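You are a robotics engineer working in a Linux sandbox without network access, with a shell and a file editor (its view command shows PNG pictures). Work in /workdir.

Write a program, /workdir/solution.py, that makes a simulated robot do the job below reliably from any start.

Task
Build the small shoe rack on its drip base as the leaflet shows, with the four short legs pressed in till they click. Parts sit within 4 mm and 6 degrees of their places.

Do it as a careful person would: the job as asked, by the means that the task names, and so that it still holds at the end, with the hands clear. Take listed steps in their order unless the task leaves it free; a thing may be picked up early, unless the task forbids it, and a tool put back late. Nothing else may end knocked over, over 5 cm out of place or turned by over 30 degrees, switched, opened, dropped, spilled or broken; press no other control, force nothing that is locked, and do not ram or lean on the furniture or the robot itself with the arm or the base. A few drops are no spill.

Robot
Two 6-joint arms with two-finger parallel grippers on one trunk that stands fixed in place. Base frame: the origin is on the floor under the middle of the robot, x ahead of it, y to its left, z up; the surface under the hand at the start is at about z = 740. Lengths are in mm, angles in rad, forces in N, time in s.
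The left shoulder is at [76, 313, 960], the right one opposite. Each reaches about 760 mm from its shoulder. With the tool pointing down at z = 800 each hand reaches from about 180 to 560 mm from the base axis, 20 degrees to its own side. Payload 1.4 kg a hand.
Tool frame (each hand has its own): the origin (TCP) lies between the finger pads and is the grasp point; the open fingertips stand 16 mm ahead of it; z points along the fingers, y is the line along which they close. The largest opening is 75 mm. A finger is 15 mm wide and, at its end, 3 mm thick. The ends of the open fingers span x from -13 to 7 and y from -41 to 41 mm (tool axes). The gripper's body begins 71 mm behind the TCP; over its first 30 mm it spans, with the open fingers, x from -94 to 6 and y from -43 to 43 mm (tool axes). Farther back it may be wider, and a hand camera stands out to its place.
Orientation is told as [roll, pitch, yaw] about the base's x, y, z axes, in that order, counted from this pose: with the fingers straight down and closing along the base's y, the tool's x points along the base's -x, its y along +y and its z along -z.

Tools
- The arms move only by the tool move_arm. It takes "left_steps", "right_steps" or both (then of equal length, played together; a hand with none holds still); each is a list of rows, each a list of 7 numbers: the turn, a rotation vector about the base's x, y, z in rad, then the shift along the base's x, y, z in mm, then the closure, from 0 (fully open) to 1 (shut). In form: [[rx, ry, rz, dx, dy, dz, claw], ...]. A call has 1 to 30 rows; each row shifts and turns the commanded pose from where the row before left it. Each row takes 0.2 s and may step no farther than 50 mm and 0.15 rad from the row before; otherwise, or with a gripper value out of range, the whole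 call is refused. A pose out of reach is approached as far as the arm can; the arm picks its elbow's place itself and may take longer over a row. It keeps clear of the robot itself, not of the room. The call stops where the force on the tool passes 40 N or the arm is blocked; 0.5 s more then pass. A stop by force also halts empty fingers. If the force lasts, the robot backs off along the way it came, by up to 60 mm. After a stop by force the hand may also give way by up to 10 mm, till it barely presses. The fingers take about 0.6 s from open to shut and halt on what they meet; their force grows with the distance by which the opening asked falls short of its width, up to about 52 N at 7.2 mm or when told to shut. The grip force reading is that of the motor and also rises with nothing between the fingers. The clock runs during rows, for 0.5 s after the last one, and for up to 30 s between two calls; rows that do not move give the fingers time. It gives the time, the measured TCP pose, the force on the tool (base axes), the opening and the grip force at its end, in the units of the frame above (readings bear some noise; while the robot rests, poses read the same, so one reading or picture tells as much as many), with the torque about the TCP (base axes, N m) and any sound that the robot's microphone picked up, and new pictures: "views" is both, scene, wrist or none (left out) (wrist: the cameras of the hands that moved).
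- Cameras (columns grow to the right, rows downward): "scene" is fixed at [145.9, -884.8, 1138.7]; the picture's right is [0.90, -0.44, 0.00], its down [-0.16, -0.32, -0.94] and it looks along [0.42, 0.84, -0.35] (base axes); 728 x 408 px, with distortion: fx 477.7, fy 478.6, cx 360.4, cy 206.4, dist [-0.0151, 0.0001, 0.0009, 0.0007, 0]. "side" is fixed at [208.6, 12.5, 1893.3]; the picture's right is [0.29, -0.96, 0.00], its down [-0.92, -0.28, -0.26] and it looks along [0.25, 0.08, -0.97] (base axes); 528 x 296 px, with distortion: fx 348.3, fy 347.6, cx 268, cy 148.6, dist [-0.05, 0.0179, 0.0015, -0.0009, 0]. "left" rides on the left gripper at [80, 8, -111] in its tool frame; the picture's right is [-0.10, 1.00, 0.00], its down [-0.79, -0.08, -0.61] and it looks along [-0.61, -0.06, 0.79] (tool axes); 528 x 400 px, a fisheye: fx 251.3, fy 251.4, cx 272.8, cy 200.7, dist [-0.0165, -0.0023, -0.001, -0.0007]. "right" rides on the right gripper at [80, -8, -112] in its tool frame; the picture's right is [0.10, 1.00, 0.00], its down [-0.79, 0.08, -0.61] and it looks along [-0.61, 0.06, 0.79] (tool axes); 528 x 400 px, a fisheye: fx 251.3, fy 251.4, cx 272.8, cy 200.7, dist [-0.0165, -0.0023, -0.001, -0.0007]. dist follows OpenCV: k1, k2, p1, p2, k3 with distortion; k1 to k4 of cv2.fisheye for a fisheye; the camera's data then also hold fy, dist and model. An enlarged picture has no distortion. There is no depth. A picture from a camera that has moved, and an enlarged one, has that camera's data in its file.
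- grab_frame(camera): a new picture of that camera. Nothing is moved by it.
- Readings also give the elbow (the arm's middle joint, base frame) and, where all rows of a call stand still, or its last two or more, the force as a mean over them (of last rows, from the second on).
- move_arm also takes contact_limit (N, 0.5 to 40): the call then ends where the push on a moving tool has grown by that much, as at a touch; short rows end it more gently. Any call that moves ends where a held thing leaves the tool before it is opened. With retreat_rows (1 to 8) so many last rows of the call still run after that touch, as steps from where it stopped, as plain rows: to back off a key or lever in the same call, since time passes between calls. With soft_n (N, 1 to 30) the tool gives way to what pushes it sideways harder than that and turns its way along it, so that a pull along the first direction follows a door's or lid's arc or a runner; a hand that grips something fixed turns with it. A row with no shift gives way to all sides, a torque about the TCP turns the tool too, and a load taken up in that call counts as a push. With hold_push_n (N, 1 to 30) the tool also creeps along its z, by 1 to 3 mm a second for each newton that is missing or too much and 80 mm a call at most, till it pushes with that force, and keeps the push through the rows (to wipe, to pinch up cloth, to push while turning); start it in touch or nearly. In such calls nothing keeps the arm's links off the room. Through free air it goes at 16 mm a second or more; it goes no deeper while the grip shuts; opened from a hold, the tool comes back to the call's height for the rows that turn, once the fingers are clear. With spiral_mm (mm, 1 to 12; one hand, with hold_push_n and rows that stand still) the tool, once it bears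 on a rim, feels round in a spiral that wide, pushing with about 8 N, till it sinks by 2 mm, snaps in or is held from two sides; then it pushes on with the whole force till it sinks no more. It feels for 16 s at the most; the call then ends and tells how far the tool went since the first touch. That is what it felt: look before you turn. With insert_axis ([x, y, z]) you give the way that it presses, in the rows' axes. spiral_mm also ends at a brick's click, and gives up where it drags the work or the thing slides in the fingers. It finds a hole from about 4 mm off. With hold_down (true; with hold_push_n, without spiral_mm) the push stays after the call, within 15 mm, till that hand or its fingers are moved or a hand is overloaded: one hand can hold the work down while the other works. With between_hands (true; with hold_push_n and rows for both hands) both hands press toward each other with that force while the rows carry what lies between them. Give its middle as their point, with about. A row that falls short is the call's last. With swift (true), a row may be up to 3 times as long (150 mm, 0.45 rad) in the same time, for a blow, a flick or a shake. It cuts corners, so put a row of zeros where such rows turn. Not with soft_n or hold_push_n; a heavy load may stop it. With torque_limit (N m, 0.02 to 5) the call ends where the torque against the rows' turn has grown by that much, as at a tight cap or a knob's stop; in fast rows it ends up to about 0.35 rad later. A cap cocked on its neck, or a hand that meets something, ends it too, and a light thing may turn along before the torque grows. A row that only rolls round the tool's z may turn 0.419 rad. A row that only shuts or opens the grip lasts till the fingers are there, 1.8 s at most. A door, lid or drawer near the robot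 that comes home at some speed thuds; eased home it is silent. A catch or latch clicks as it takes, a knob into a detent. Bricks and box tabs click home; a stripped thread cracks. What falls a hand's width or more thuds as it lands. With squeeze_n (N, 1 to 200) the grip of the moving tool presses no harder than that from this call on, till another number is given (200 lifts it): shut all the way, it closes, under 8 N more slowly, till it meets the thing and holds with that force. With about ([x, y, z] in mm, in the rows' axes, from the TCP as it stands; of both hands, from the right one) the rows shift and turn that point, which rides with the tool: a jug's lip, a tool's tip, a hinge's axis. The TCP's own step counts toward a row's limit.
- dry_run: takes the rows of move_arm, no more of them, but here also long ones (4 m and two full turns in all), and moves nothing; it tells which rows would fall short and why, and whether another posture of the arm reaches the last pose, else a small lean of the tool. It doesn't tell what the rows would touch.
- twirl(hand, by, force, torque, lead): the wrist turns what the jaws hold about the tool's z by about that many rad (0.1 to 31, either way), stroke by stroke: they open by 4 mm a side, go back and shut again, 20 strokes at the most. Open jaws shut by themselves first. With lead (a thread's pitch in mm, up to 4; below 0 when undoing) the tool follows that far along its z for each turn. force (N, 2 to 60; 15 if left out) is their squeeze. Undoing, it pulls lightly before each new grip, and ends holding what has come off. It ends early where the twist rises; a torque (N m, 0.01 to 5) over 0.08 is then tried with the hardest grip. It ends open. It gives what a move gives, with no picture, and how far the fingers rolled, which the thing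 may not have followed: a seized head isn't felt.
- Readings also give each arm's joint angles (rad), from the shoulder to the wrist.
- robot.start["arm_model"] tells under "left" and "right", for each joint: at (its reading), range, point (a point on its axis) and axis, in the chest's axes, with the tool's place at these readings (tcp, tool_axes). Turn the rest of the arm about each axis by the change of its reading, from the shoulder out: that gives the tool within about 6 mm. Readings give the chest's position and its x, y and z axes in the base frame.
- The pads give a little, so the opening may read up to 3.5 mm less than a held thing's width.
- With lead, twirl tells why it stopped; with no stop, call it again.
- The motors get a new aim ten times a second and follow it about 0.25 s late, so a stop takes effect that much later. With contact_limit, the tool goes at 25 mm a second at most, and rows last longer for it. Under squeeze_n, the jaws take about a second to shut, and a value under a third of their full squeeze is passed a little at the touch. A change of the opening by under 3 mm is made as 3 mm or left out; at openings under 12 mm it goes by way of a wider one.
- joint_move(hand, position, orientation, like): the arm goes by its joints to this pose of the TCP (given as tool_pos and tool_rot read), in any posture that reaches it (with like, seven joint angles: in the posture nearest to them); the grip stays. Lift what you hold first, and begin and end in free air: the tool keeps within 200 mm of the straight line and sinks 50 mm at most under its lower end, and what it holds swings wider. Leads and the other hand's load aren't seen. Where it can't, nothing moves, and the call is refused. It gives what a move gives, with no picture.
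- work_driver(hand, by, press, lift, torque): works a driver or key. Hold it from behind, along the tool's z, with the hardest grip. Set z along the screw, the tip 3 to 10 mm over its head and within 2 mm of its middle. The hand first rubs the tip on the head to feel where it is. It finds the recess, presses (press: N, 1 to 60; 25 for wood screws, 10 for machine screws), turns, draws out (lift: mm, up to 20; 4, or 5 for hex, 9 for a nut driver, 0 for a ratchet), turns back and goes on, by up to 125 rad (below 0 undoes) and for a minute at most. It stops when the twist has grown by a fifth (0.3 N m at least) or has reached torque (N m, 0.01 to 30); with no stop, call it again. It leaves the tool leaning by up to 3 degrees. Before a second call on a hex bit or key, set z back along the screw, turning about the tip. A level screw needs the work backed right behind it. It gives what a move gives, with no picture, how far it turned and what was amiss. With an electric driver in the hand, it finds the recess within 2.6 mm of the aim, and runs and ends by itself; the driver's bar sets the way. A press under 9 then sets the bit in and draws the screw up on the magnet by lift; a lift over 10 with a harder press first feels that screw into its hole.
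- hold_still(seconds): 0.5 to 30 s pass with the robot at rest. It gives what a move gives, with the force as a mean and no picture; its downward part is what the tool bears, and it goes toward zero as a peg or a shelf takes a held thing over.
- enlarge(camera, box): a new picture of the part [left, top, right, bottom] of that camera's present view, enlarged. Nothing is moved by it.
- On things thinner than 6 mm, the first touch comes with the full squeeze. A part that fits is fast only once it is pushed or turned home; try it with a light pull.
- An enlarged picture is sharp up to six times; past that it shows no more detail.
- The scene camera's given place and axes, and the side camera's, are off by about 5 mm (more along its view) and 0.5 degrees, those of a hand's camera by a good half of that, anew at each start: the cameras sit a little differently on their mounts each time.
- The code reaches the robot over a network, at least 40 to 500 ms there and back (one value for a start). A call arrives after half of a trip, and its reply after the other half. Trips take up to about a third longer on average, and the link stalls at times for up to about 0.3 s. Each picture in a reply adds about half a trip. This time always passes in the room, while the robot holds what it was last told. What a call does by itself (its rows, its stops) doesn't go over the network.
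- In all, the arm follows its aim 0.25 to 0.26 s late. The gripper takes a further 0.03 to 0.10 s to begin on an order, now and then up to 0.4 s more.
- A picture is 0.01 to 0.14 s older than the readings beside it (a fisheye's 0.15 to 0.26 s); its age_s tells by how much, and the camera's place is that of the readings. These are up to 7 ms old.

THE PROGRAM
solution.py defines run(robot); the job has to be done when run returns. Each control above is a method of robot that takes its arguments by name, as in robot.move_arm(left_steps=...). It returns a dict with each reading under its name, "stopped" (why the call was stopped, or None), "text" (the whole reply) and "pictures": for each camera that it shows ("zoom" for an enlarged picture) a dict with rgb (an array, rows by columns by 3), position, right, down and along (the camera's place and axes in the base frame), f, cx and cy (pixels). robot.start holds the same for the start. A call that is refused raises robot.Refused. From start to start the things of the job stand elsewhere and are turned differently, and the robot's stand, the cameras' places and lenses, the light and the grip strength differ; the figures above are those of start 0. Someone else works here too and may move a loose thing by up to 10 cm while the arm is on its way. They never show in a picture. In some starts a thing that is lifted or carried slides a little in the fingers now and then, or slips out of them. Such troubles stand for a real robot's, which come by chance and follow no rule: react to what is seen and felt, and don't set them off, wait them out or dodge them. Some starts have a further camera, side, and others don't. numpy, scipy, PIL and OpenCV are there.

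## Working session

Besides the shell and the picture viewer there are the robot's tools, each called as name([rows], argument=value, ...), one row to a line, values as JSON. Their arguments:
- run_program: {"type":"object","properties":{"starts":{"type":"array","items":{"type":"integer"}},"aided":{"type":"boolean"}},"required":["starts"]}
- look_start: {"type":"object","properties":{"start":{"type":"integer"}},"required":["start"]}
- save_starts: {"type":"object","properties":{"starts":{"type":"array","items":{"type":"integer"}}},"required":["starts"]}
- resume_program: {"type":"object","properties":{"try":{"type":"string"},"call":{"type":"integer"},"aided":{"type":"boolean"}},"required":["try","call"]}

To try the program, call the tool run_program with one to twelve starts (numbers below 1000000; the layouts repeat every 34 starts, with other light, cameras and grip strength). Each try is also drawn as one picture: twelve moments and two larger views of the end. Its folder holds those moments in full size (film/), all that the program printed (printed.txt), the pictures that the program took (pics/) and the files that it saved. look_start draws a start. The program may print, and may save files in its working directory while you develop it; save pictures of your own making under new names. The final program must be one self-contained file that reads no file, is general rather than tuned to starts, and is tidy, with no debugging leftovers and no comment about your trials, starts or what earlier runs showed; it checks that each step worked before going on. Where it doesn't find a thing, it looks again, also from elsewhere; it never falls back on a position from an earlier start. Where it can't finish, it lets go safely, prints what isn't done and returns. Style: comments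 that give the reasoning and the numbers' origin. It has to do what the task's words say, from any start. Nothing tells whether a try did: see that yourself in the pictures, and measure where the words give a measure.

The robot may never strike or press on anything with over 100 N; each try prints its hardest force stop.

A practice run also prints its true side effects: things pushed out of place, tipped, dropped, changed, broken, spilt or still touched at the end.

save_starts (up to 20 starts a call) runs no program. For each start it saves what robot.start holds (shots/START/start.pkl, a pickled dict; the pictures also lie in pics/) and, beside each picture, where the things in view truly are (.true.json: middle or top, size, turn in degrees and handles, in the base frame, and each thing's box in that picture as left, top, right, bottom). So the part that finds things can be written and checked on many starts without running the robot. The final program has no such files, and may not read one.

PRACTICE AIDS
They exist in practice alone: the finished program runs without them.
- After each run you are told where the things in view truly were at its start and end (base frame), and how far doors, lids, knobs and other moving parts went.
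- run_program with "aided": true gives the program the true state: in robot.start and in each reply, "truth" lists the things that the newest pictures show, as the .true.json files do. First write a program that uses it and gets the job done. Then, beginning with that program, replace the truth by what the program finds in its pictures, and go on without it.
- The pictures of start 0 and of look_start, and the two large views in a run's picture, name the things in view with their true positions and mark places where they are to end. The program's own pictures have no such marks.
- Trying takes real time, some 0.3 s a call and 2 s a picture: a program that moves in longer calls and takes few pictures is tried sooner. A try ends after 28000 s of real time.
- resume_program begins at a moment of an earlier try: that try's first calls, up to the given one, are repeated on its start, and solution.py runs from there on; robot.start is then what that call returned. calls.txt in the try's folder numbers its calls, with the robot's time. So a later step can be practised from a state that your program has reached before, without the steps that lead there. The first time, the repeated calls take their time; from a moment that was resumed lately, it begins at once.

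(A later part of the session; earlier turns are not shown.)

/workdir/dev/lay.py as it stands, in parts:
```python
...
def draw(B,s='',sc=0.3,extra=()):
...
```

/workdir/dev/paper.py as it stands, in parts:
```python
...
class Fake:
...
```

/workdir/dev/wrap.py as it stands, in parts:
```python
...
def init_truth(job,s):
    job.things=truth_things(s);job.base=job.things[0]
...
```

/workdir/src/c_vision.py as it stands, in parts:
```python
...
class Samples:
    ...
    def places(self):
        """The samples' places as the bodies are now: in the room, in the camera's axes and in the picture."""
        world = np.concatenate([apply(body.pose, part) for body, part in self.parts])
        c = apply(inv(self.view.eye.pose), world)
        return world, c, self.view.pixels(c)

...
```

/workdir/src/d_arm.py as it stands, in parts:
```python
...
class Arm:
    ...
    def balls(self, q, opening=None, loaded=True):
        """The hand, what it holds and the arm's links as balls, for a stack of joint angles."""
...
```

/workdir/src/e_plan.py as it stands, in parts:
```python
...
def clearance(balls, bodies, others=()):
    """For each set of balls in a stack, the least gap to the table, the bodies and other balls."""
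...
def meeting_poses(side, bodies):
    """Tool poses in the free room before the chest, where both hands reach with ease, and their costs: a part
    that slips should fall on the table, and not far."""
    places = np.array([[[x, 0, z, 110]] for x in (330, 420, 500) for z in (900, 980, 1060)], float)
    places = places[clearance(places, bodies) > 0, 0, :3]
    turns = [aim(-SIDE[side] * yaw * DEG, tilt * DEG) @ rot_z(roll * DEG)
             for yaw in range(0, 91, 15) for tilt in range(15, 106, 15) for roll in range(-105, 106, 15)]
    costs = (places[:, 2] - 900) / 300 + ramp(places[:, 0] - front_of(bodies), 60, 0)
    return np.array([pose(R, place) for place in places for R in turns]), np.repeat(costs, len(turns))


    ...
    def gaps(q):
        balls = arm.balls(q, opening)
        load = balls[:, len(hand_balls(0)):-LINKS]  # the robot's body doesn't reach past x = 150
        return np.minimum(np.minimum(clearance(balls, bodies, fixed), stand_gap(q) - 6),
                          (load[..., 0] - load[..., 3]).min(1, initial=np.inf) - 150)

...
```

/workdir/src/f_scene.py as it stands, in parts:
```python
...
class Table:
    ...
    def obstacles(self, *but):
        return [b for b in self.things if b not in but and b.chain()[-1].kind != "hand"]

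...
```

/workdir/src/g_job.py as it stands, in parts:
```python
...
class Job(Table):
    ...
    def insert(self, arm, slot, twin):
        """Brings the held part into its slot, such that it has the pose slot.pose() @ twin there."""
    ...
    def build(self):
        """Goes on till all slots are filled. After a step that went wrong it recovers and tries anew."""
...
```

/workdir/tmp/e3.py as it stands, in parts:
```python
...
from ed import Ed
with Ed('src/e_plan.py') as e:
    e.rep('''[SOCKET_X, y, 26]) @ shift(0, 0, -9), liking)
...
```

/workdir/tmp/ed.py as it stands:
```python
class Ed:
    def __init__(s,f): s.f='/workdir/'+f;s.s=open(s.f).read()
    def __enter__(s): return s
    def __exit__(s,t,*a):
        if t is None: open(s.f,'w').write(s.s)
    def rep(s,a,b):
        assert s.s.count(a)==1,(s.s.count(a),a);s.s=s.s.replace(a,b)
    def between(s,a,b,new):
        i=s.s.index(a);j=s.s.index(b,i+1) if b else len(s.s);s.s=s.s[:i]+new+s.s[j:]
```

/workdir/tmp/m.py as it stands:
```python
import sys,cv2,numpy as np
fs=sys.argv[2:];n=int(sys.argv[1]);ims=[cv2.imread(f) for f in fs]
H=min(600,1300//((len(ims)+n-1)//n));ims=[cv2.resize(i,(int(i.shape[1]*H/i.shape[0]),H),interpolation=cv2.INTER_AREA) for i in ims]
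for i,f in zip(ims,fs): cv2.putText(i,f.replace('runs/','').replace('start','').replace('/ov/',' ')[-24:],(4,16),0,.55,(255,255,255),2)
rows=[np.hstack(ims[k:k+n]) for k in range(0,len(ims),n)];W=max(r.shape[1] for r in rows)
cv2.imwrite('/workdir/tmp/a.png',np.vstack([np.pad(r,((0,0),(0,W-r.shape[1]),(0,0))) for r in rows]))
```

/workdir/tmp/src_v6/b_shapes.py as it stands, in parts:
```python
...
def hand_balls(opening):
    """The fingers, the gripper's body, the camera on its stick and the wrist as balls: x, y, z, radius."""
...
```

```bash
cd /workdir && head -c 29500 src/c_vision.py
```

```text
# ------------------------------------------------------------------------------------------------
# Seeing: the shapes' edges are fitted to the pictures' edges.
# ------------------------------------------------------------------------------------------------
ODDS = 0.7  # what a sample with the wrong stuff beside it costs; one on an edge earns 1
TRUST = 0.3  # neighbouring samples err alike, so each counts as this much of a measurement good to 1 px


class Body:
    """A thing with a pose in its parent's axes (in the robot's, with no parent).

    Fits move `rel`, held toward `home` by the standard deviations in `sigma`.
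    """

    def __init__(self, kind, shape=None, parent=None, rel=None, sigma=None):
        self.kind, self.shape, self.facing = kind, shape, 0.0  # how sure it is which way a bar faces
        self.put(parent, np.eye(4) if rel is None else rel, np.zeros(6) if sigma is None else sigma)

    def put(self, parent, rel, sigma):
        self.parent, self.rel, self.home, self.sigma = parent, rel.copy(), rel.copy(), sigma

    @property
    def pose(self):
        return self.rel if self.parent is None else self.parent.pose @ self.rel

    def chain(self):
        return [self] + ([] if self.parent is None else self.parent.chain())

    def corners(self):
        return apply(self.pose, list(itertools.product(*zip(self.shape.low, self.shape.high))))


def hidden(eye, points, bodies):
    result = np.zeros(len(points), bool)
    for body in bodies:
        back = inv(body.pose)
        result[~result] = body.shape.hides(apply(back, eye), apply(back, points[~result]))
    return result


def ramp(x, zero, one):
    return np.clip((x - zero) / (one - zero), 0, 1)


def tones(image):
    """Brightness and coolness (blue over red) of each pixel, as logarithms: light and colour cast only add to them."""
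    colour = np.log(image + 6)
    return colour.mean(2), colour[..., 2] - colour[..., 0]


def wood_tones(picture):
    """The tones of the table in a camera. It is 0.45 warmer than the gripper, which fills the picture's foot."""
    bright, cool = tones(cv2.blur(picture["rgb"].astype(np.float32), (3, 3)))
    black, neutral = (np.median(tone[345:398, 225:320]) for tone in (bright, cool))
    wood = bright[(cool < neutral - 0.35) & (bright > black)]
    return np.median(wood) if len(wood) > 3000 else black + 0.8, neutral - 0.45


class View:
    """One picture, the body that stands for its camera, the bodies that may hide things from it, and the
    outline (a convex hull) of the part of the table on which all things are known."""
    NOISE = 1.2   # grey levels per pixel: weaker slopes are the camera's noise
    GRAIN = 3.0   # and on wood, so much more is its grain
    CLEAR = 4.0   # a slope of this size counts as half a sure edge

    def __init__(self, picture, eye, screens=list, known=None):
        self.lens, self.eye, self.screens, self.known = picture, eye, screens, known
        self.image = cv2.GaussianBlur(picture["rgb"].astype(np.float32), (0, 0), 0.7)
        self.bright, self.cool = (tone - np.float32(wood) for tone, wood in zip(tones(self.image), eye.wood))
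        # +1 on wood, -1 on all else, 0 where that can't be told: wood in shade looks like its mirror image in
        # the black parts' sides, and where the picture is burnt out it has no colour.
        warm = 2 * ramp(self.cool + 0.1 * ramp(self.bright, -0.6, -1.1), 0.28, 0.12) - 1
        self.wood = np.clip(warm, ramp(self.image[..., 0], 235, 250) - 1, ramp(self.bright, -0.65, -0.25))
        self.model, self.bend = picture.get("model"), np.r_[picture.get("dist", [])[::-1], 1]
        self.focal = np.array([picture["f"], picture.get("fy", picture["f"])])
        self.middle = np.array([picture["cx"], picture["cy"]])
        self.size = np.array(self.image.shape[1::-1])
        self.maps = {}

    def pixels(self, c):
        """Pixel places of points given in the camera's axes."""
        if self.model == "fisheye":
            off = np.hypot(c[..., 0], c[..., 1]) + 1e-9
            angle = np.arctan2(off, c[..., 2])
            flat = c[..., :2] * (angle * np.polyval(self.bend, angle**2) / off)[..., None]
        else:
            flat = c[..., :2] / np.maximum(c[..., 2:], 1e-3)
        return flat * self.focal + self.middle

    def rays(self, pixels):
        flat = (pixels - self.middle) / self.focal
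        if self.model != "fisheye":
            return unit(np.c_[flat, np.ones(len(flat))])
        angle = bent = norm(flat) + 1e-9
        for _ in range(5):
            angle = bent / np.polyval(self.bend, angle**2)
        return np.c_[flat * (np.sin(angle) / bent)[:, None], np.cos(angle)]

    def shows(self, c, pixels, border=3):
        inside = ((pixels > border) & (pixels < self.size - 1 - border)).all(-1) & (c[..., 2] > 10)
        if self.model == "fisheye":  # outside about 1.03 focal lengths the picture is black
            inside &= norm((pixels - self.middle) / self.focal) < 1.02
        return inside

    def sees(self, points, but=()):
        """Which of these points the picture shows. The bodies in `but` count as clear."""
        eye = self.eye.pose
        c = apply(inv(eye), points)
        seen = self.shows(c, self.pixels(c))
        seen[seen] = ~hidden(eye[:3, 3], points[seen], [b for b in self.screens() if b not in but])
        return seen

    def table_points(self, pixels):
        """Where the pixels' rays meet the table top, or else points far out along them."""
        eye = self.eye.pose
        rays = self.rays(pixels) @ eye[:3, :3].T
        return eye[:3, 3] + rays * (eye[2, 3] - TABLE - 1) / np.maximum(-rays[:, 2:], 0.02)

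    def expected(self, pixels):
        """+1 where the bare table should show, -1 where a thing that can't look like wood should, else 0."""
        points, screens = self.table_points(pixels), self.screens()
        plain = [b for b in screens if b.kind in ("base", "bar", "handle", "card")]
        sure = ~hidden(self.eye.pose[:3, 3], points, [b for b in screens if b not in plain])
        result = np.zeros(len(points))
        if self.known is not None:
            result[sure] = (np.c_[points[sure, :2], np.ones(sure.sum())] @ self.known.T).max(1) < 0
        result[np.flatnonzero(sure)[hidden(self.eye.pose[:3, 3], points[sure], plain)]] = -1
        return result

    def edges_across(self, pixels, normals, sides, reach):
        """Offsets (px) and sureness of the clearest edges along each normal that have the expected stuff on
        their two sides, and for each whole offset how much the stuff there is at odds with that."""
        steps = np.arange(-reach - 3, reach + 4)[None, :, None]
        line = (pixels[:, None] + steps * normals[:, None]).astype(np.float32)
        along = (normals[:, ::-1] * [-1, 1])[:, None].astype(np.float32)
        colour = sum(cv2.remap(self.image, line + k * along, None, cv2.INTER_LINEAR, borderMode=cv2.BORDER_REPLICATE)
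                     for k in (-2, -1, 0, 1, 2)) / 5
        wood = cv2.remap(self.wood, line, None, cv2.INTER_LINEAR)
        odds = np.maximum(np.maximum(-sides[:, :1] * wood[:, :-6], -sides[:, 1:] * wood[:, 6:]), 0)
        slope = norm(colour[:, 3:-1] - colour[:, 1:-3]) / 2
        a, b, c = slope[:, :-2], slope[:, 1:-1], slope[:, 2:]
        noise = self.NOISE + self.GRAIN * np.maximum(np.minimum(wood[:, :-6], wood[:, 6:]), 0)
        peak = np.where((b >= a) & (b > c), np.maximum(b - noise, 0), 0)
        sure = peak / (peak + self.CLEAR) * (1 - 0.85 * odds)
        offset = np.arange(-reach, reach + 1) + 0.5 * (a - c) / np.minimum(a - 2 * b + c, -1e-6)
        best = np.argsort(-sure, 1)[:, :3 + reach // 5]
        sure = np.take_along_axis(sure, best, 1)
        return np.take_along_axis(offset, best, 1) * (sure > 0), sure, odds

    def edge_score(self, pixels, normals, sides, blur):
        """How much of an edge across these normals, with these sides, lies within about `blur` px of these places."""
        if blur not in self.maps:
            gx, gy = (cv2.Sobel(self.image, -1, *d, scale=1 / 8) for d in ((1, 0), (0, 1)))
            xx, xy, yy = (gx * gx).sum(2), (gx * gy).sum(2), (gy * gy).sum(2)
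            noise = self.NOISE + self.GRAIN * np.maximum(cv2.erode(self.wood, np.ones((5, 5))), 0)
            way, slope = 0.5 * np.arctan2(2 * xy, xx - yy), np.maximum(np.sqrt(xx + yy) - noise, 0)
            sure = slope / (slope + 2 * self.CLEAR)
            disc = cv2.getStructuringElement(cv2.MORPH_ELLIPSE, (2 * (blur // 2) + 1,) * 2)
            self.maps[blur] = np.array([cv2.GaussianBlur(cv2.dilate(
                sure * np.maximum(np.cos(2 * (way - k * np.pi / 8)), 0) ** 4, disc), (0, 0), blur / 2)
                for k in range(8)], np.float32)
        way = np.round(np.arctan2(normals[..., 1], normals[..., 0]) * 8 / np.pi).astype(int) % 8
        at, *beside = (np.clip(pixels + 0.5 + k * normals, 0, self.size - 1).astype(int) for k in (0, -4, 4))
        odds = np.maximum(*(-side * self.wood[p[..., 1], p[..., 0]] for side, p in zip(sides.T, beside)))
        return self.maps[blur][way, at[..., 1], at[..., 0]] - 0.4 * np.maximum(odds, 0)


class Samples:
    """The edge samples of some bodies that a view should show, with all hidden ones left out."""

    def __init__(self, view, bodies):
        self.view, self.bodies = view, bodies
        eye, parts = view.eye.pose, []
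        for body in bodies:
            T = body.pose
            place = body.shape.outline(apply(inv(T), eye[:3, 3]))
            # Little shows of a part in the other hand, but that little is what the look is for.
            stress = 2 if body.chain()[-1].kind == "hand" and body.chain()[-1] is not view.eye.parent else 1
            parts.append(np.c_[apply(T, place), body.shape.edges[:, 3:6] @ T[:3, :3].T, place,
                               body.shape.edges[:, 7:] * [1, stress], np.full(len(place), len(parts))])
        rows = np.concatenate(parts)
        rows = rows[view.sees(rows[:, :3])]
        c = apply(inv(eye), rows[:, :3])
        self.owner, self.pixels = rows[:, 11].astype(int), view.pixels(c)
        self.parts = [(bodies[k], rows[self.owner == k, 6:9]) for k in np.unique(self.owner)]
        along = (view.pixels(c + 0.05 * rows[:, 3:6] @ eye[:3, :3]) - self.pixels) / 0.05
        # Offsets are counted in steps across the edge: a pixel, or half a millimetre, to which the shapes hold.
        step = np.clip(0.5 * view.focal[0] / norm(c), 1, 2.5)[:, None]
        self.normals = unit(along)[:, ::-1] * [-1, 1] * step
        self.across = self.normals / step**2
        self.sides = view.expected((self.pixels[:, None] + [[-3], [3]] * self.normals[:, None]).reshape(-1, 2)).reshape(-1, 2)
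        # Samples closer together than 5 px see the same piece of edge and share its weight. Amid many edges,
        # meeting one says less.
        crowd = np.minimum(3 * self.edges(self.pixels, 15)[1], 1).sum(1) if len(rows) else 1
        self.weight = rows[:, 10] * np.minimum(norm(along) * rows[:, 9] / 5, 1) / np.maximum(crowd / 2.5, 1)

    def edges(self, pixels, reach, keep=slice(None)):
        return self.view.edges_across(pixels[keep], self.normals[keep], self.sides[keep], reach)

    def places(self):
        """The samples' places as the bodies are now: in the room, in the camera's axes and in the picture."""
        world = np.concatenate([apply(body.pose, part) for body, part in self.parts])
        c = apply(inv(self.view.eye.pose), world)
        return world, c, self.view.pixels(c)

    def motion(self, free):
        """Pixel places now, and their change with the twists of the free bodies (n x 2 x 6 each)."""
        world, c, pixels = self.places()
        by_shift = (self.view.pixels(c + 0.01 * self.view.eye.pose[:3, None, :3]) - pixels).transpose(1, 2, 0) / 0.01
        by_turn, blocks = np.cross(world[:, None], by_shift), []
        for body in free:
            T = body.pose
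            rides = np.array([body in b.chain() for b in self.bodies], float)[self.owner]
            sign = (rides - (body in self.view.eye.chain()))[:, None, None]
            blocks.append(sign * body.sigma * np.concatenate(
                [by_shift @ T[:3, :3], by_turn @ T[:3, :3] + by_shift @ np.cross(T[:3, 3], T[:3, :3].T).T], 2))
        return pixels, np.concatenate(blocks, 2)


def strain(free):
    """How far the bodies lie from their homes, in standard deviations."""
    return np.concatenate([untwist(inv(b.home) @ b.rel) / np.where(b.sigma > 0, b.sigma, np.inf) for b in free])


def nudge(free, step):
    for body, part in zip(free, step.reshape(-1, 6)):
        body.rel = body.rel @ twist(part * body.sigma)


def refine(sets, free, reach, widths):
    """Gauss-Newton steps that draw each sample to the edges near it, with a shrinking catch width (px).

    Returns the information matrix of the free twists, in units of their standard deviations.
    """
    found = []
    for s in sets:
        pixels = s.places()[2]
        found.append((pixels, *s.edges(pixels, reach)[:2]))
    for width in widths:
        H, g = np.eye(6 * len(free)), -strain(free)
        for s, (start, offset, sure) in zip(sets, found):
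            pixels, J = s.motion(free)
            J = (J * s.across[:, :, None]).sum(1)
            miss = offset - ((pixels - start) * s.across).sum(1)[:, None]
            pull = sure * np.exp(-0.5 * (miss / width) ** 2)
            total = pull.sum(1) + 0.05
            weight = TRUST * s.weight * pull.max(1) / max(width, 1.0)
            H += J.T @ (J * weight[:, None])
            g += J.T @ (weight * (pull * miss).sum(1) / total)
        nudge(free, np.linalg.solve(H, g))
    return H


def agreement(sets, within=1.0):
    """For each body: the weight of its samples that lie on an edge, and the weight of all of them."""
    result = {}
    for s in sets:
        offset, sure, odds = s.edges(s.places()[2], 2)
        hit = ((np.minimum(3 * sure, 1) * np.exp(-0.5 * (offset / within) ** 2)).max(1) - ODDS * odds[:, 2]) * s.weight
        both = np.stack([np.bincount(s.owner, part, len(s.bodies)) for part in (hit, s.weight)], 1)
        for k, body in enumerate(s.bodies):
            result[body] = result.get(body, 0) + both[k]
    return result


def tally(views, bodies):
    """The weight of all the bodies' samples that lie on an edge, and the weight of all of them."""
    return sum(agreement(samples(views, bodies)).values(), np.zeros(2))


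def search(samples, free, tries=3, blur=3, limit=3.0):
    """Starting points for a fit: the best places on a grid over the three ways in which the free
    bodies, within `limit` standard deviations, move the samples the most."""
    pixels, J = samples.motion(free)
    keep = np.argsort(-samples.weight * np.random.default_rng(0).random(len(pixels)))[:350]
    pixels, J, normals, sides, weight = (part[keep] for part in (pixels, J, samples.normals, samples.sides, samples.weight))
    across = (J * unit(normals)[:, :, None]).sum(1) * np.sqrt(weight / weight.sum())[:, None]
    size, ways = np.linalg.svd(across, full_matrices=False)[1:]
    counts = np.minimum(np.ceil(limit * size[:3] / (0.6 * blur)), [20, 16, 6]).astype(int)
    grid = np.array(list(itertools.product(*(np.linspace(-limit, limit, 2 * n + 1) * (n > 0) for n in counts))))
    grid = grid[norm(grid) <= limit * 1.1]
    moves = (J @ ways[:3].T).astype(np.float32)
    score = np.concatenate([
        samples.view.edge_score(pixels + np.einsum("nij,gj->gni", moves, part), normals, sides, blur) @ weight
        for part in np.array_split(grid, 1 + len(grid) // 1000)])
    score -= 0.015 * (grid**2).sum(1) * abs(score.max())
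    starts = []
    for _ in range(min(tries, len(grid))):
        best = grid[score.argmax()]
        starts.append(best @ ways[:3])
        score[norm((grid - best) * size[:3]) < 1.5 * blur] = -np.inf
    return starts


def surprise(strains):
    """What it costs a fit to lie so far from the homes. Now and then a thing is far off, so it grows slowly."""
    return 10 * np.log1p((strains.reshape(strains.shape[:-1] + (-1, 6)) ** 2).sum(-1) / 6).sum(-1)


def scatter(sets, free, catch, keep_best, count=160):
    """Parallel edges can hold a fit in a wrong place. This starts many fits at once, on a linear model,
    and gives the steps to the best few results. They start about `catch` px around the present place;
    with two cameras, most of them along the ways that one of the two can't tell."""
    rng, parts, reach = np.random.default_rng(0), [], 10 + 2 * catch
    for s in sets:
        pixels, J = s.motion(free)
        keep = np.argsort(-s.weight * rng.random(len(pixels)))[:300]
        parts.append(((J * s.across[:, :, None]).sum(1)[keep], *s.edges(pixels, reach, keep),
                      s.weight[keep] * s.weight.sum() / s.weight[keep].sum(), np.full(len(keep), s.view.eye is sets[0].view.eye)))
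    J, offset, sure, odds, weight, first = (np.concatenate(part).astype(np.float32) for part in zip(*parts))
    offset, sure = (np.ascontiguousarray(part.T[:, None]) for part in (offset, sure))
    table = np.arange(-reach, reach + 0.1, 0.5, dtype=np.float32)[:, None]
    now, one, rows = strain(free), np.eye(6 * len(free)), np.arange(len(J))
    scale = J.T @ (J * weight[:, None]) / weight.sum()
    held = [0] + [J.T @ (J * (weight * part)[:, None]) / 100 for part in (first, 1 - first) if not first.all()]
    steps = np.concatenate([rng.normal(size=(count // len(held), len(one)))
                            @ np.linalg.cholesky(np.linalg.inv(one / 1.8**2 + scale / catch**2 + H)).T for H in held])
    steps *= np.linspace(0, 1, len(steps))[rng.permutation(len(steps)), None] ** 0.3
    for width in (0.6 * catch, 0.4 * catch, 2.2, 1.6, 1.2, 1.0, 1.0, None):
        moves = (steps @ J.T).astype(np.float32)
        # What each sample earns, and where it is drawn to, is tabled by its move in half pixels.
        pull = np.minimum(3 * sure, 1) * np.exp(-0.5 * ((offset - table) / (width or 1.0)) ** 2)
        at = np.clip(2 * (moves + reach) + 0.5, 0, 4 * reach).astype(int)
        hold = weight * pull.max(0)[at, rows]
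        if width:
            hold *= TRUST / width
            g = (hold * (((pull * offset).sum(0) / (pull.sum(0) + 1e-6))[at, rows] - moves)) @ J - now - steps
            steps = steps + np.linalg.solve(one + (J.T * hold[:, None]) @ J, g[..., None])[..., 0]
    score, best = hold.sum(1) - ODDS * odds[rows, at // 2] @ weight - surprise(now + steps), []
    while len(best) < keep_best and np.isfinite(score).any():
        best.append(steps[score.argmax()])
        score[(((steps - best[-1]) @ scale) * (steps - best[-1])).sum(1) < 1.0] = -np.inf
    return best


def samples(views, bodies, free=None):
    """With `free`, only the samples that those bodies move in the picture."""
    sets = []
    for view in views:
        shown = [b for b in bodies if not free or any((f in b.chain()) != (f in view.eye.chain()) for f in free)]
        sets += [Samples(view, shown)] if shown else []
    return [s for s in sets if len(s.weight) > 5]


def merit(sets, free):
    return sum(hit for hit, _ in agreement(sets).values()) - surprise(strain(free))


def take_best(sets, free, steps, reach, widths):
    """Fits the free bodies from each of these starting steps, and leaves them at the best result."""
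    begin, results = [b.rel for b in free], []
    for step in steps:
        nudge(free, step)
        refine(sets, free, reach, widths)
        results.append((merit(sets, free), [b.rel for b in free]))
        for body, rel in zip(free, begin):
            body.rel = rel
    for body, rel in zip(free, max(results, key=lambda r: r[0])[1]):
        body.rel = rel


def locate(views, bodies, free, tries=3, blur=3, rounds=1, catch=5):
    """Moves the free bodies so that the edges of `bodies` fit the views. Returns the information matrix."""
    seen, stay = samples(views, bodies, free), [np.zeros(6 * len(free))]
    if seen and tries:
        starts = [start for s in seen if s.weight.sum() > 0.1 * max(s.weight.sum() for s in seen)
                  for start in search(s, free, tries, blur)]
        take_best(seen, free, stay + [-strain(free)] + starts + scatter(seen, free, 3 * blur, 2), 2 * blur + 1,
                  (blur, 0.8 * blur, 0.6 * blur, 0.4 * blur, 1.0))
        seen = samples(views, bodies, free)
    for _ in range(rounds if seen else 0):
        take_best(seen, free, stay + scatter(seen, free, catch, 3), 4, (1.5, 1.2, 1.0))
    return refine(seen, free, 3, (1.2, 1.0, 0.8, 0.8))


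# ------------------------------------------------------------------------------------------------
# Finding: a thing that stands anywhere on the table is first sought by its colour.
# ------------------------------------------------------------------------------------------------
STUFF = {"base": 0, "bar": 1, "handle": 1, "rod": 2, "card": 3}  # blue, black, steel, white; upright steel mirrors wood
CELL = 4.0  # mm between the places that are tried


def stuff_map(view, stuff, but=()):
    """Whether each pixel looks like that stuff (+1) or not (-1); 0 where a known thing shows.

    Light and colour cast vary, so colours are taken as log ratios to the table's wood, the warmest stuff
    there. On that scale paper is 0.4 brighter, the base 0.35 darker and black parts 1.1; grey is 0.4 to 0.5
    cooler and the base 0.6.
    """
    (width, height), bright, cool = view.size, view.bright, view.cool
    floor = view.table_points(np.mgrid[1:height:3, 1:width:3][::-1].reshape(2, -1).T)
    free = view.sees(floor, but) & (floor[:, 2] < TABLE + 2)
    table = np.c_[bright[1::3, 1::3].ravel(), cool[1::3, 1::3].ravel()][free & (norm(floor[:, :2] - [560, 0]) < 480)]
    if len(table) < 100:
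        return np.zeros((height, width), np.float32)
    wood = np.median(table[table[:, 1] < np.median(table[:, 1])], 0)
    black, grey = np.clip((wood[0] - bright - 0.4) / 0.4, 0, 1), np.clip((cool - wood[1] - 0.12) / 0.25, 0, 1)
    dim, light = np.clip((wood[0] - bright + 0.2) / 0.2, 0, 1), np.clip((bright - wood[0]) / 0.3, -1, 1)
    like = (grey * (1 - black / 2) * dim, black, grey * (1 - black), (1 + grey * light) / 2)[stuff]
    free = cv2.resize(free.reshape(len(range(1, height, 3)), -1).astype(np.float32), (width, height))
    return ((2 * like - 1) * free).astype(np.float32)


def evenly(points, count):
    """So many of the points, evenly spread, so that a thing's ends get their share."""
    chosen, apart = [], np.full(len(points), np.inf)
    for _ in range(count):
        chosen.append(points[apart.argmax()])
        apart = np.minimum(apart, norm(points - chosen[-1]))
    return np.array(chosen)


def marks(bodies):
    """Points inside the bodies and just beside them, on a few levels: x, y, z, weight."""
    if bodies[0].kind == "card":  # the white around its dark picture, and that picture
        white = [[0, y, z] for y in range(-66, 67, 12) for z in (-40, 58)]
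        white += [[0, y, z] for y in (-90, -76, 76, 90) for z in (-26, 8, 26)]
        dark = [[0, y, z] for y in range(-56, 57, 16) for z in (-26, 8, 26)]
        return np.concatenate([np.c_[apply(bodies[0].pose, part), np.full(len(part), sign / len(part) / 2)]
                               for part, sign in ((white, 1), (dark, -1))])
    rng, rows = np.random.default_rng(0), []
    corners = np.concatenate([body.corners() for body in bodies])
    points = rng.uniform(corners.min(0) - [18, 18, 0], corners.max(0) + [18, 18, 0], (12000, 3))

    def gaps():
        return np.min([b.shape.distance(apply(inv(b.pose), points)) for b in bodies], 0)

    points[:, 2] = rng.choice(np.percentile(points[gaps() < -2, 2], [20, 50, 80]), len(points))
    gap = gaps()
    for part, sign in ((points[gap < -2], 1), (points[(gap > 8) & (gap < 18)], -1)):
        chosen = evenly(part, 40 + 10 * len(bodies))
        rows.append(np.c_[chosen, np.full(len(chosen), sign / len(chosen) / 2)])
    return np.concatenate(rows)


def scan(view, family, region, count):
    """The best shifts (within the region: least and most x, y) and turns for a thing that stands at the
    origin, with what stands in it. Returns (score, pose) pairs; a score of 1 means that every mark fits."""
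    coloured = [b for b in family if b.kind in STUFF]
    if not coloured:
        return []
    points, votes = marks(coloured), stuff_map(view, STUFF[coloured[0].kind], family)
    size = norm(points[:, :2]).max()
    pad, (n, m) = int(size / CELL) + 2, (np.ptp(region, axis=0) / CELL).astype(int)
    x, y = np.mgrid[-pad:n + pad, -pad:m + pad] * CELL + np.reshape(region[0], (2, 1, 1))
    planes, peaks = {}, []
    for z in set(points[:, 2]):
        c = apply(inv(view.eye.pose), np.stack([x, y, 0 * x + z], -1))
        planes[z] = cv2.remap(votes, view.pixels(c).astype(np.float32), None, cv2.INTER_LINEAR)
    for yaw in np.linspace(0, 2 * np.pi, 2 * int(np.pi * size / (1.6 * CELL)), endpoint=False):
        score = np.zeros((n, m), np.float32)
        for (i, j), p in zip(np.round(points[:, :3] @ rot_z(yaw)[:2].T / CELL).astype(int) + pad, points):
            cv2.scaleAdd(planes[p[2]][i:i + n, j:j + m], p[3], score, score)
        for i, j in np.argwhere((score > 0.3) & (score == cv2.dilate(score, np.ones((9, 9))))):
            peaks.append((score[i, j], x[i + pad, j + pad], y[i + pad, j + pad], yaw))
    peaks, best = np.array(sorted(peaks, reverse=True)).reshape(-1, 4), []
    while len(peaks) and len(best) < count:
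        score, px, py, yaw = peaks[0]
        best.append((score, pose(rot_z(yaw), [px, py, 0])))
        turned = abs(wrap(peaks[:, 3] - yaw, 2 * np.pi if family[0].kind in ("holder", "leaflet") else np.pi))
        peaks = peaks[(norm(peaks[:, 1:3] - [px, py]) > 26) | (turned > 25 * DEG)]
    return best


def odd_map(view, base):
    """For every second pixel: +1 where something shows that is neither wood nor base, -1 where they show,
    and 0 where a known part or an arm does. Anything wider than a part, like the floor, counts as -1."""
    bright, cool = view.bright[::2, ::2], view.cool[::2, ::2]
    pixels = 2 * np.indices(cool.shape)[::-1].reshape(2, -1).T
    points, eye = view.table_points(pixels), view.eye.pose[:3, 3]
    covered = hidden(eye, points, [b for b in view.screens() if b.kind not in ("base", "holder")])
    free = (view.shows(100 * view.rays(pixels), pixels) & ~covered).reshape(cool.shape)
    tray = free & hidden(eye, points, [base]).reshape(cool.shape)
    shade, blue = (np.median(tone[tray]) if tray.sum() > 300 else usual for tone, usual in ((bright, -0.35), (cool, 0.6)))
    unlike_base = np.maximum(ramp(abs(cool - blue), 0.06, 0.12), ramp(bright - shade, 0.5, 0.8))
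    odd = cv2.medianBlur(np.minimum(ramp(cool, 0.12, 0.28), unlike_base).astype(np.float32), 3)
    odd = cv2.morphologyEx(odd, cv2.MORPH_TOPHAT, cv2.getStructuringElement(cv2.MORPH_ELLIPSE, (31, 31)))
    return (2 * odd - 1) * cv2.erode(free.astype(np.float32), np.ones((3, 3)))


def fallen_poses(maps, shape):
    """Poses, the best first, at which a part would fill the odd spots in these (view, odd map) pairs.

    Many poses, lying on a side or tilted a little, are tried on the odd spots' rays; the best of them
    are then improved by random steps.
    """
    rng, middle, size = np.random.default_rng(len(maps)), (shape.low + shape.high) / 2, norm(shape.high - shape.low) / 2
    inside = rng.uniform(shape.low, shape.high, (6000, 3))
    inside = np.c_[evenly(inside[shape.distance(inside) < -2.5], 28) - middle, np.zeros(28)]

    def score(poses):
        points, votes = placed(poses, inside)[..., :3], 0
        for view, odd in maps:
            pixels = view.pixels(apply(inv(view.eye.pose), points)) / 2
            votes += cv2.remap(odd, pixels.astype(np.float32), None, cv2.INTER_LINEAR).mean(1)
        balls = placed(poses, shape.balls - np.r_[middle, 0])
        height = (balls[..., 2] - balls[..., 3]).min(1) - TABLE
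        return votes / len(maps) - 0.002 * height - 0.05 * np.maximum(-height - 2, 0)

    spots = [np.zeros((0, 3))]
    for view, odd in maps:
        pixels, eye = 2 * np.argwhere(odd > 0.5)[:, ::-1], view.eye.pose[:3, 3]
        floor = view.table_points(pixels)
        floor = floor[(floor[:, 2] < TABLE + 2) & (norm(floor - eye) < 600)]
        if len(floor):
            floor = rng.choice(floor, 30000 // len(maps))
            spots.append(floor + (eye - floor) * (3 + rng.exponential(25, (len(floor), 1))) / (eye[2] - TABLE))
    spots = np.concatenate(spots)
    if not len(spots):
        return []
    n, poses = len(spots), np.tile(np.eye(4), (len(spots), 1, 1))
    tilts = rng.normal(size=(n, 3)) * rng.choice([0.02, 0.3], (n, 1))
    sides = rng.choice(Rotation.create_group("O").as_matrix(), n)
    poses[:, :3, :3] = turn(np.outer(rng.uniform(0, 2 * np.pi, n), EZ)) @ turn(tilts) @ sides
    poses[:, :3, 3] = spots - np.einsum("nij,nj->ni", poses[:, :3, :3], rng.choice(inside[:, :3], n))
    poses = poses[np.argsort(-np.concatenate([score(part) for part in np.array_split(poses, 6)]))[:300]]
    for step in np.geomspace(12, 1.5, 12):
        steps = rng.normal(size=(len(poses), 20, 6)) * step * rng.random((len(poses), 20, 6)) * np.repeat([1, 1.5 / size], 3)
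        steps[:, 0] = 0
        tries = moved(np.repeat(poses, 20, 0), steps.reshape(-1, 6))
        scores = score(tries).reshape(-1, 20)
        poses = tries[20 * np.arange(len(poses)) + scores.argmax(1)]
    order, results = np.argsort(-scores.max(1))[:(scores.max(1) > 0.1).sum()], []
    while len(order) and len(results) < 4:
        results.ap
```

```bash
cd /workdir && tail -c +29501 src/c_vision.py; echo; echo -----; cat dev/hooks.py; echo -----; cat dev/wrap.py; echo ----; cat dev/t48.py; echo ---; cat dev/t47.py
```

```text
pend(poses[order[0]] @ shift(*-middle))
        points = placed(poses[order], inside)[..., :3]
        order = order[cdist(points[0], points.reshape(-1, 3)).min(0).reshape(len(order), -1).max(1) > 12]
    return results

-----
import os
os.environ['OMP_NUM_THREADS']=os.environ['OPENBLAS_NUM_THREADS']='1'
from wrap import *
import re
cv2.setNumThreads(1)
S=dict(n=0,calls=0,t=0,pics=0)
class Spy:
    def __init__(s,r): s.r=r;s.start=r.start;s.Refused=r.Refused
    def __getattr__(s,k):
        def f(**kw):
            S['calls']+=1;r=getattr(s.r,k)(**kw);S['pics']+=len(r.get('pictures') or {})
            if 'time' in r: S['t']=r['time']
            odd=[l for l in r['text'].split('\n') if not re.match(r'(time|left|right|chest|stops so|truth|picture|\s*$)',l)]
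            if odd and k=='move_arm': print(f"   [{S['calls']}] !!",' | '.join(odd)[:400])
            return r
        return f
def hook(cls,name):
    def deco(g):
        f=getattr(cls,name);setattr(cls,name,lambda self,*a,**k:g(f,self,*a,**k))
    return deco
V=[]
@hook(Table,'picture')
def _(f,self,arm,points=None):
    v=f(self,arm,points);V.append(v);return v
def fmt(v): return '['+' '.join(f'{x:.1f}' for x in v)+']'
def record(self,**more):
    S['n']+=1;os.makedirs('ov',exist_ok=True);idx={b:i for i,b in enumerate(self.things)}
    pickle.dump(dict(arms=[dict(side=a.side,hand=a.pose,eye=a.eye.rel,width=a.width,q=a.q,held=idx.get(a.held),grip=a.grip.rel,sigma=a.hand.sigma,looks=list(a.calibration.looks)) for a in self.arms],
        things=[(b.kind,b.pose,idx.get(b.parent),b.sigma) for b in self.things],pics=[(int(v.eye is self.arms[1].eye),{**v.lens,'rgb':cv2.imencode('.png',v.lens['rgb'])[1]}) for v in V],**more),open(f"ov/{S['n']:03d}.pkl",'wb'))
    for i,v in enumerate(V): cv2.imwrite(f"ov/{S['n']:03d}_{i}.jpg",overlay(v,self.things,1.5 if v.model else 1.1),[cv2.IMWRITE_JPEG_QUALITY,90])
    V.clear()
@hook(Table,'look')
def _(f,self,arms,focus=(),*a,**k):
    P=[x.pose.copy() for x in arms];before={b:b.pose.copy() for b in list(focus)+[self.base]};t0=time.process_time()
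    r=f(self,arms,focus,*a,**k);n=len(V);record(self,before=P)
    print(f"  [{S['calls']}] look{S['n']} x{n}",*[x.side[0]+fmt(way(T,x.pose)*D6) for x,T in zip(arms,P)],' '.join(f"{b.kind}:{r.get(b,-1):.2f}{fmt(untwist(inv(T)@b.pose)*D6)}" for b,T in before.items()),
          *[f"held {r.get(x.held,-1):.2f}{fmt(untwist(x.grip.rel)*D6)}" for x in self.arms if x.held],f'{time.process_time()-t0:.1f}s',flush=True)
    return r
@hook(Table,'go_look')
def _(f,self,*a,**k):
    arm=f(self,*a,**k);S['P']=arm.pose.copy();return arm
@hook(Table,'fit')
def _(f,self,arms,*a,**k):
    r=f(self,arms,*a,**k);P=S.pop('P',None)
    if P is not None:
        record(self,before=[P]);print(f"  [{S['calls']}] scout{S['n']}",arms[0].side[0],fmt(way(P,arms[0].pose)*D6),'known',[b.kind for b in self.roots()],f'cpu {time.process_time():.0f}',flush=True)
    return r
@hook(Table,'confirm')
def _(f,self,family,T,*a):
    print('  lead',family[0].kind,T[:2,3].round(),f'{yaw_of(T)/DEG:.0f}');return f(self,family,T,*a)
Table.note_find=lambda self,b,score,hit,total,worst:print(f"      find {b.kind} {score if isinstance(score,str) else round(float(score),2)} {b.pose[:2,3].round()} {yaw_of(b.pose)/DEG:.0f} hit {hit:.0f}/{total:.0f} worst {worst:.2f}")
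def compare(job):
    T=[b for b in truth_things(start_number()) if b.parent is None]
    for b in job.things:
        if b.parent is None and b.kind in('base','bar','holder','rest','leaflet'):
            t=min((t for t in T if t.kind==b.kind),key=lambda t:norm(t.pose[:3,3]-b.pose[:3,3]));print('   vs truth',b.kind,fmt((b.pose-t.pose)[:2,3]),f'{wrap(yaw_of(b.pose)-yaw_of(t.pose),np.pi if b.kind in("base","rest") else 2*np.pi)/DEG:.1f}')
@hook(Arm,'line')
def _(f,self,T,*a,**k):
    f(self,T,*a,**k);r=self.reply
    print(f"    [{S['calls']}] line {self.side[0]}",fmt(T[:3,3]),'err',fmt(way(T,self.pose)*D6),'F',np.round(r[self.side+'_ft_force'],0),k.get('force',''))
@hook(Arm,'shake')
def _(f,self,T,*a,**k):
    f(self,T,*a,**k);r=self.reply
    print(f"    [{S['calls']}] shake {self.side[0]}",fmt(T[:3,3]),'err',fmt(way(T,self.pose)*D6),'F',np.round(r[self.side+'_ft_force'],0),a)
@hook(Arm,'set_opening')
def _(f,self,o):
    P=self.pose.copy();f(self,o);print(f"    [{S['calls']}] open {self.side[0]} {o:.0f} -> {self.width}",fmt(way(P,self.pose)*D6))
@hook(Table,'go')
def _(f,self,arm,T,*a,**k):
    f(self,arm,T,*a,**k);print(f"    [{S['calls']}] go {arm.side[0]}",fmt(T[:3,3]),'err',fmt(way(T,arm.pose)*D6),'q',arm.q,'t',S['t'])
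def start_number(): return int(os.getcwd().split('start')[-1])
def checkpoint(job):
    os.makedirs('ck',exist_ok=True)
    r=job.robot;keep=[(a,a.reply,a.view) for a in job.arms];job.__dict__.pop('views',None);lo=job.lookouts
    job.robot=job.lookouts=None
    for a in job.arms: a.robot=None;a.reply={k:x for k,x in a.reply.items() if k!='pictures'};a.view=View(a.view.lens,a.eye)
    pickle.dump((job,S),open(f"ck/{S['calls']:04d}_{S['t']:.1f}.pkl",'wb'))
    job.robot=r;job.lookouts=lo
    for a,rep,v in keep: a.robot=r;a.reply=rep;a.view=v
    print(f"CHECKPOINT call {S['calls']} t {S['t']} pics {S['pics']} cpu {time.process_time():.0f}",flush=True)
def restore(robot):
    t=robot.start['time']
    if not t: return None
    f=sorted(glob.glob(f'/workdir/runs/*_start{start_number()}/ck/*_{t:.1f}.pkl'))[-1];print('RESTORE',f)
    job,s=pickle.load(open(f,'rb'));S.update(s);job.robot=Spy(robot);job.lookouts={a:lookouts(a.side) for a in job.arms}
    for a in job.arms: a.robot=job.robot
    for b in job.things:
        if b.kind in SHAPES: b.shape=SHAPES[b.kind]
    return job
@hook(Job,'next_step')
def _(f,self,*a,**k):
    checkpoint(self);return f(self,*a,**k)
-----
from dbg import *
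import json, traceback
def truth_things(s):
    T={}
    for f in glob.glob(f'/workdir/shots/{s%34}/pics/*.true.json'):
        for t in json.load(open(f))['things']: T[(t['name'],tuple(t['centre']))]=t
    T=list(T.values());B=[];mk=lambda k,p,T,sg=None:B.append(Body(k,SHAPES[k],p,T,sg)) or B[-1]
    get=lambda n:[t for t in T if t['name']==n]
    t=get('drip base')[0];mk('base',None,on_table(*t['centre'][:2],t['yaw']*DEG),STANDING)
    for t in get('side bar'): mk('bar',None,on_table(*t['centre'][:2],t['yaw']*DEG),STANDING)
    P=np.array([t['centre'][:2] for t in get('long post')]);h=np.array(get('hoop handle')[0]['centre'][:2]);d=unit(P.mean(0)-h)
    H=mk('holder',None,on_table(*(P.mean(0)-90*d),np.arctan2(d[1],d[0])),STANDING);x,y,a=pickle.load(open('/workdir/dev/leaflets.pkl','rb'))[s%34];mk('card',mk('leaflet',None,on_table(x,y,a*DEG),STANDING),pose(rot_y(29.7*DEG),[0,0,46]))
    for y in np.linspace(-70,70,4):
        mk('leg',H,shift(-90,y,6),spread(.3,.3,0,1,1,0));mk('post',H,shift(90,y,6),spread(.3,.3,0,1,1,0))
    for x in (-35,30): mk('handle',H,shift(x,0,6),spread(.5,.5,0,0,1,.3))
    R=get('shelf rod');c=np.mean([t['centre'] for t in R],0);rest=mk('rest',None,on_table(*c[:2],R[0]['yaw']*DEG+np.pi/2),STANDING)
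    for k in range(6): mk('rod',rest,shift((k-2.5)*38,0,23),spread(.5,1.5,0,0,0,.1))
    return B
def init_truth(job,s):
    job.things=truth_things(s);job.base=job.things[0]
def gdesc(g):
    return f'{g[:3,3].round(0)} z{g[:3,2].round(2)}'
Job.note=lambda self,k,c,side,g,h:print(f'== {k} cost {c:.1f} {side} {gdesc(g)}', '' if h is None else (f'HANDOVER {gdesc(h[0])} {gdesc(h[2])}' if isinstance(h,tuple) and h else f'-> {h[:2,3].round(0)} {yaw_of(h)/DEG:.0f}' if not isinstance(h,tuple) else 'NONE'),flush=True)
Job.note_look=lambda self,k,a,b:print('    *',k,*[str(x.round(1)) for x in a],*(['->']+[str(x.round(1)) for x in b])*(k!='drag' and not np.allclose(a,b)),flush=True)
----
from paper import *
s=int(sys.argv[1]);job=Job(Fake(s));init_truth(job,s)
f=Job.go
def go(self,arm,T,opening=None):
    try: f(self,arm,T,opening)
    except Trouble:
        o=self.other(arm);q=np.array([arm.q,arm.calibration.joints(T)]);B=arm.balls(q);load=B[:,len(hand_balls(0)):-LINKS]
        print('FAIL',arm.side,'held',arm.held and arm.held.kind,'q',q,'T',T[:3,3],'gaps',clearance(B,self.obstacles()),clearance(B,[],o.balls(o.q[None])[0]),stand_gap(q),(load[...,0]-load[...,3]).min(1,initial=999),'other',o.q,parked(o));raise
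Job.go=go
try: job.build()
except Exception as e: print(e)
---
from paper import *
from lay import draw
ims=[]
for s in (19,8,18,2,26,29,25):
    job=Job(Fake(s));init_truth(job,s);ims.append(draw(job.things,s,.35))
    rack=Body('rack',SHAPES['rack'],rel=job.base.pose);g,l=GRIPS['bar']
    for b in job.things:
        if b.kind=='bar':
            no=[x for x in job.obstacles() if x.kind!='bar' or x is b]
            print(s,b.pose[:2,3],round(yaw_of(b.pose)/DEG),*[f'{min((reach_table(a,"bar",b.pose,g,B)[0]+l).min() for a in job.arms):.1f}' for B in (None,job.obstacles(),no+[rack])])
mont(ims,3,'/workdir/tmp/a.png')
```

```bash
cd /workdir && export OMP_NUM_THREADS=1 OPENBLAS_NUM_THREADS=1 && cp -r src tmp/src_v7 && python3 - <<'E'
import sys;sys.path.insert(0,'/workdir/tmp')
from ed import Ed
with Ed('src/e_plan.py') as e:
    e.rep("for z in (900, 980, 1060)], float)\n    places = places[clearance(places, bodies) > 0, 0, :3]",
          "for z in (900, 980, 1060, 1140)], float)\n    gaps = clearance(places, bodies)\n    places = places[gaps >= min(gaps.max(), 0), 0, :3]")
E
(python3 dev/t48.py 0 | tail -8) & (python3 dev/t48.py 9 | tail -8); wait; cat dev/dbg.py | head -40; cat dev/lay.py
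```

```text
== rod cost 0.8 right [-0. -1.  3.] z[ 0.    0.34 -0.94] 
== rod cost 1.5 right [-0. -1.  3.] z[ 0.    0.5  -0.87] 
== rod cost 1.5 right [-0. -1.  3.] z[ 0.    0.5  -0.87] 
== handle cost 6.6 left [  0. -35.  67.] z[ 0.    0.5  -0.87] HANDOVER [ 420.    0. 1060.] z[ 0.43 -0.75 -0.5 ] [  0. -35.  67.] z[ 0.    0.87 -0.5 ]
FAIL left held handle q [[-0.1   1.02  0.83  1.29  0.52  1.57]
 [-0.66 -0.01  1.91  0.23 -0.33 -1.25]] T [ 420.    0. 1060.] gaps [-1.06 30.  ] [30. 30.] [334.57 265.94] [547.98 383.79] other [-0.46 -0.09  1.63  1.1   0.14  0.25] [-0.46 -0.09  1.63  1.1   0.14  0.25]
Trying anew: no free way for the left arm.
no free way for the left arm
== rod cost 1.5 right [-0. -1.  3.] z[ 0.    0.5  -0.87] 
== rod cost 1.5 right [-0. -1.  3.] z[ 0.    0.5  -0.87] 
== handle cost 2.1 left [ 0.  0. 67.] z[ 0.    0.64 -0.77] 
== handle cost 10.4 left [ 0. 35. 67.] z[ 0.2   0.64 -0.74] HANDOVER [420.   0. 900.] z[ 0.5  -0.5  -0.71] [  0. -35.  67.] z[-0.66  0.64 -0.38]
FAIL left held handle q [[ 0.03  1.19  0.59  1.09  0.69  1.55]
 [-0.57  0.32  2.01  0.04 -0.15  0.89]] T [420.   0. 900.] gaps [18.5 30. ] [30. 30.] [392.11 134.09] [629.28 299.63] other [-0.46 -0.09  1.63  1.1   0.14  0.25] [-0.46 -0.09  1.63  1.1   0.14  0.25]
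Trying anew: no free way for the left arm.
no free way for the left arm
import sys,glob,pickle,time,os
sys.path[:0]=['/workdir/tmp']
for _f in sorted(glob.glob('/workdir/src/[a-z]_*.py')): exec(compile(open(_f).read(),_f,'exec'))
from mont import mont
np.set_printoptions(precision=2,suppress=True,linewidth=170)
D6=np.array([1,1,1,1/DEG,1/DEG,1/DEG])
def overlay(view,bodies,scale=2,gamma=0.7):
    im=cv2.resize((255*(view.lens['rgb']/255.)**gamma).astype(np.uint8)[:,:,::-1],None,fx=scale,fy=scale,interpolation=cv2.INTER_CUBIC)
    bodies=[b for b in bodies if len(b.shape.edges)]
    if not bodies: return im
    s=Samples(view,bodies)
    for u,k in zip(s.pixels,s.owner): cv2.circle(im,tuple(((u*scale+(scale-1)/2)*16).astype(int)),14,[(0,0,255),(0,255,0),(255,0,255),(0,255,255),(255,255,0),(255,0,0)][k%6],-1,cv2.LINE_AA,4)
    return im
from wrap import *
def draw(B,s='',sc=0.3,extra=()):
    im=np.full((int(800*sc),int(1300*sc),3),255,np.uint8)
    P=lambda p:(np.array([(650-p[...,1])*sc,(900-p[...,0])*sc]).T).astype(np.int32)
    for h in SIDE:
        for r in (490,610,690): cv2.circle(im,tuple(P(arm_foot(h)).tolist()),int(r*sc),(255,200,200) if h=='left' else (200,230,200),1)
    for b in list(B)+list(extra):
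        lo,hi=b.shape.low,b.shape.high
        c=apply(b.pose,[[lo[0],lo[1],0],[hi[0],lo[1],0],[hi[0],hi[1],0],[lo[0],hi[1],0]])
        col={'base':(160,80,0),'bar':(0,0,0),'holder':(0,120,200)}.get(b.kind,(100,100,100))
        if b in extra: col=(255,0,255)
        cv2.polylines(im,[P(c)],True,col,1)
        if b.kind=='bar': cv2.line(im,*map(tuple,P(apply(b.pose,[[0,0,0],[30,0,0]])).tolist()),(0,0,255),2)
    cv2.putText(im,str(s),(3,16),0,0.6,(0,0,0),1);cv2.rectangle(im,(0,0),im.shape[1::-1],(0,0,0))
    return im
if __name__=='__main__':
    mont([draw(truth_things(s),s,0.25) for s in range(34)],6,'/workdir/tmp/a.png')
```

```bash
cd /workdir && export OMP_NUM_THREADS=1 OPENBLAS_NUM_THREADS=1 && cat > dev/t49.py <<'E'
from paper import *
from lay import draw
s=int(sys.argv[1]);job=Job(Fake(s));init_truth(job,s)
f=Job.go
def go(self,arm,T,opening=None):
    try: f(self,arm,T,opening)
    except Trouble:
        pickle.dump((self.things,[ (a.q,a.held,a.width) for a in self.arms],arm.side,T),open(f'/workdir/tmp/fail{s}.pkl','wb'))
        B=arm.balls(arm.q[None]);n=len(hand_balls(0))
        for b in self.obstacles():
            g=[clearance(B[:,k:k+1],[b])[0] for k in range(B.shape[1])]
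            if min(g)<29: print(b.kind,round(min(g),1),'ball',np.argmin(g),'of',n,B.shape[1],B[0,np.argmin(g)])
        im=draw(self.things,s,0.6);sc=.6
        for x,y,z,r in B[0]: cv2.circle(im,(int((650-y)*sc),int((900-x)*sc)),int(r*sc),(0,0,255),1)
        cv2.imwrite(f'/workdir/tmp/f{s}.png',im)
        raise
Job.go=go
try: job.build()
except Exception as e: print(e)
E
(python3 dev/t49.py 0 | tail -8) & (python3 dev/t49.py 9 | tail -8); wait; python3 tmp/m.py 2 tmp/f0.png tmp/f9.png
```

```text
== handle cost 6.6 left [  0. -35.  67.] z[ 0.    0.5  -0.87] HANDOVER [ 420.    0. 1060.] z[ 0.43 -0.75 -0.5 ] [  0. -35.  67.] z[ 0.    0.87 -0.5 ]
bar -1.1 ball 61 of 67 108 [548.33 189.92 927.66   8.  ]
holder 18.5 ball 67 of 67 108 [555.28 258.87 786.5    6.  ]
post 17.5 ball 63 of 67 108 [550.19 158.53 907.42  18.  ]
rod 26.2 ball 64 of 67 108 [540.24 159.53 907.42  18.  ]
rod 13.5 ball 61 of 67 108 [548.33 189.92 927.66   8.  ]
Trying anew: no free way for the left arm.
no free way for the left arm
== rod cost 0.8 right [-0. -1.  3.] z[ 0.    0.34 -0.94] 
== rod cost 1.5 right [-0. -1.  3.] z[ 0.    0.5  -0.87] 
== rod cost 1.5 right [-0. -1.  3.] z[ 0.    0.5  -0.87] 
== handle cost 2.1 left [ 0.  0. 67.] z[ 0.    0.64 -0.77] 
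== handle cost 10.4 left [ 0. 35. 67.] z[ 0.2   0.64 -0.74] HANDOVER [420.   0. 900.] z[ 0.5  -0.5  -0.71] [  0. -35.  67.] z[-0.66  0.64 -0.38]
holder 18.5 ball 67 of 67 108 [637.42 282.39 786.5    6.  ]
Trying anew: no free way for the left arm.
no free way for the left arm
```

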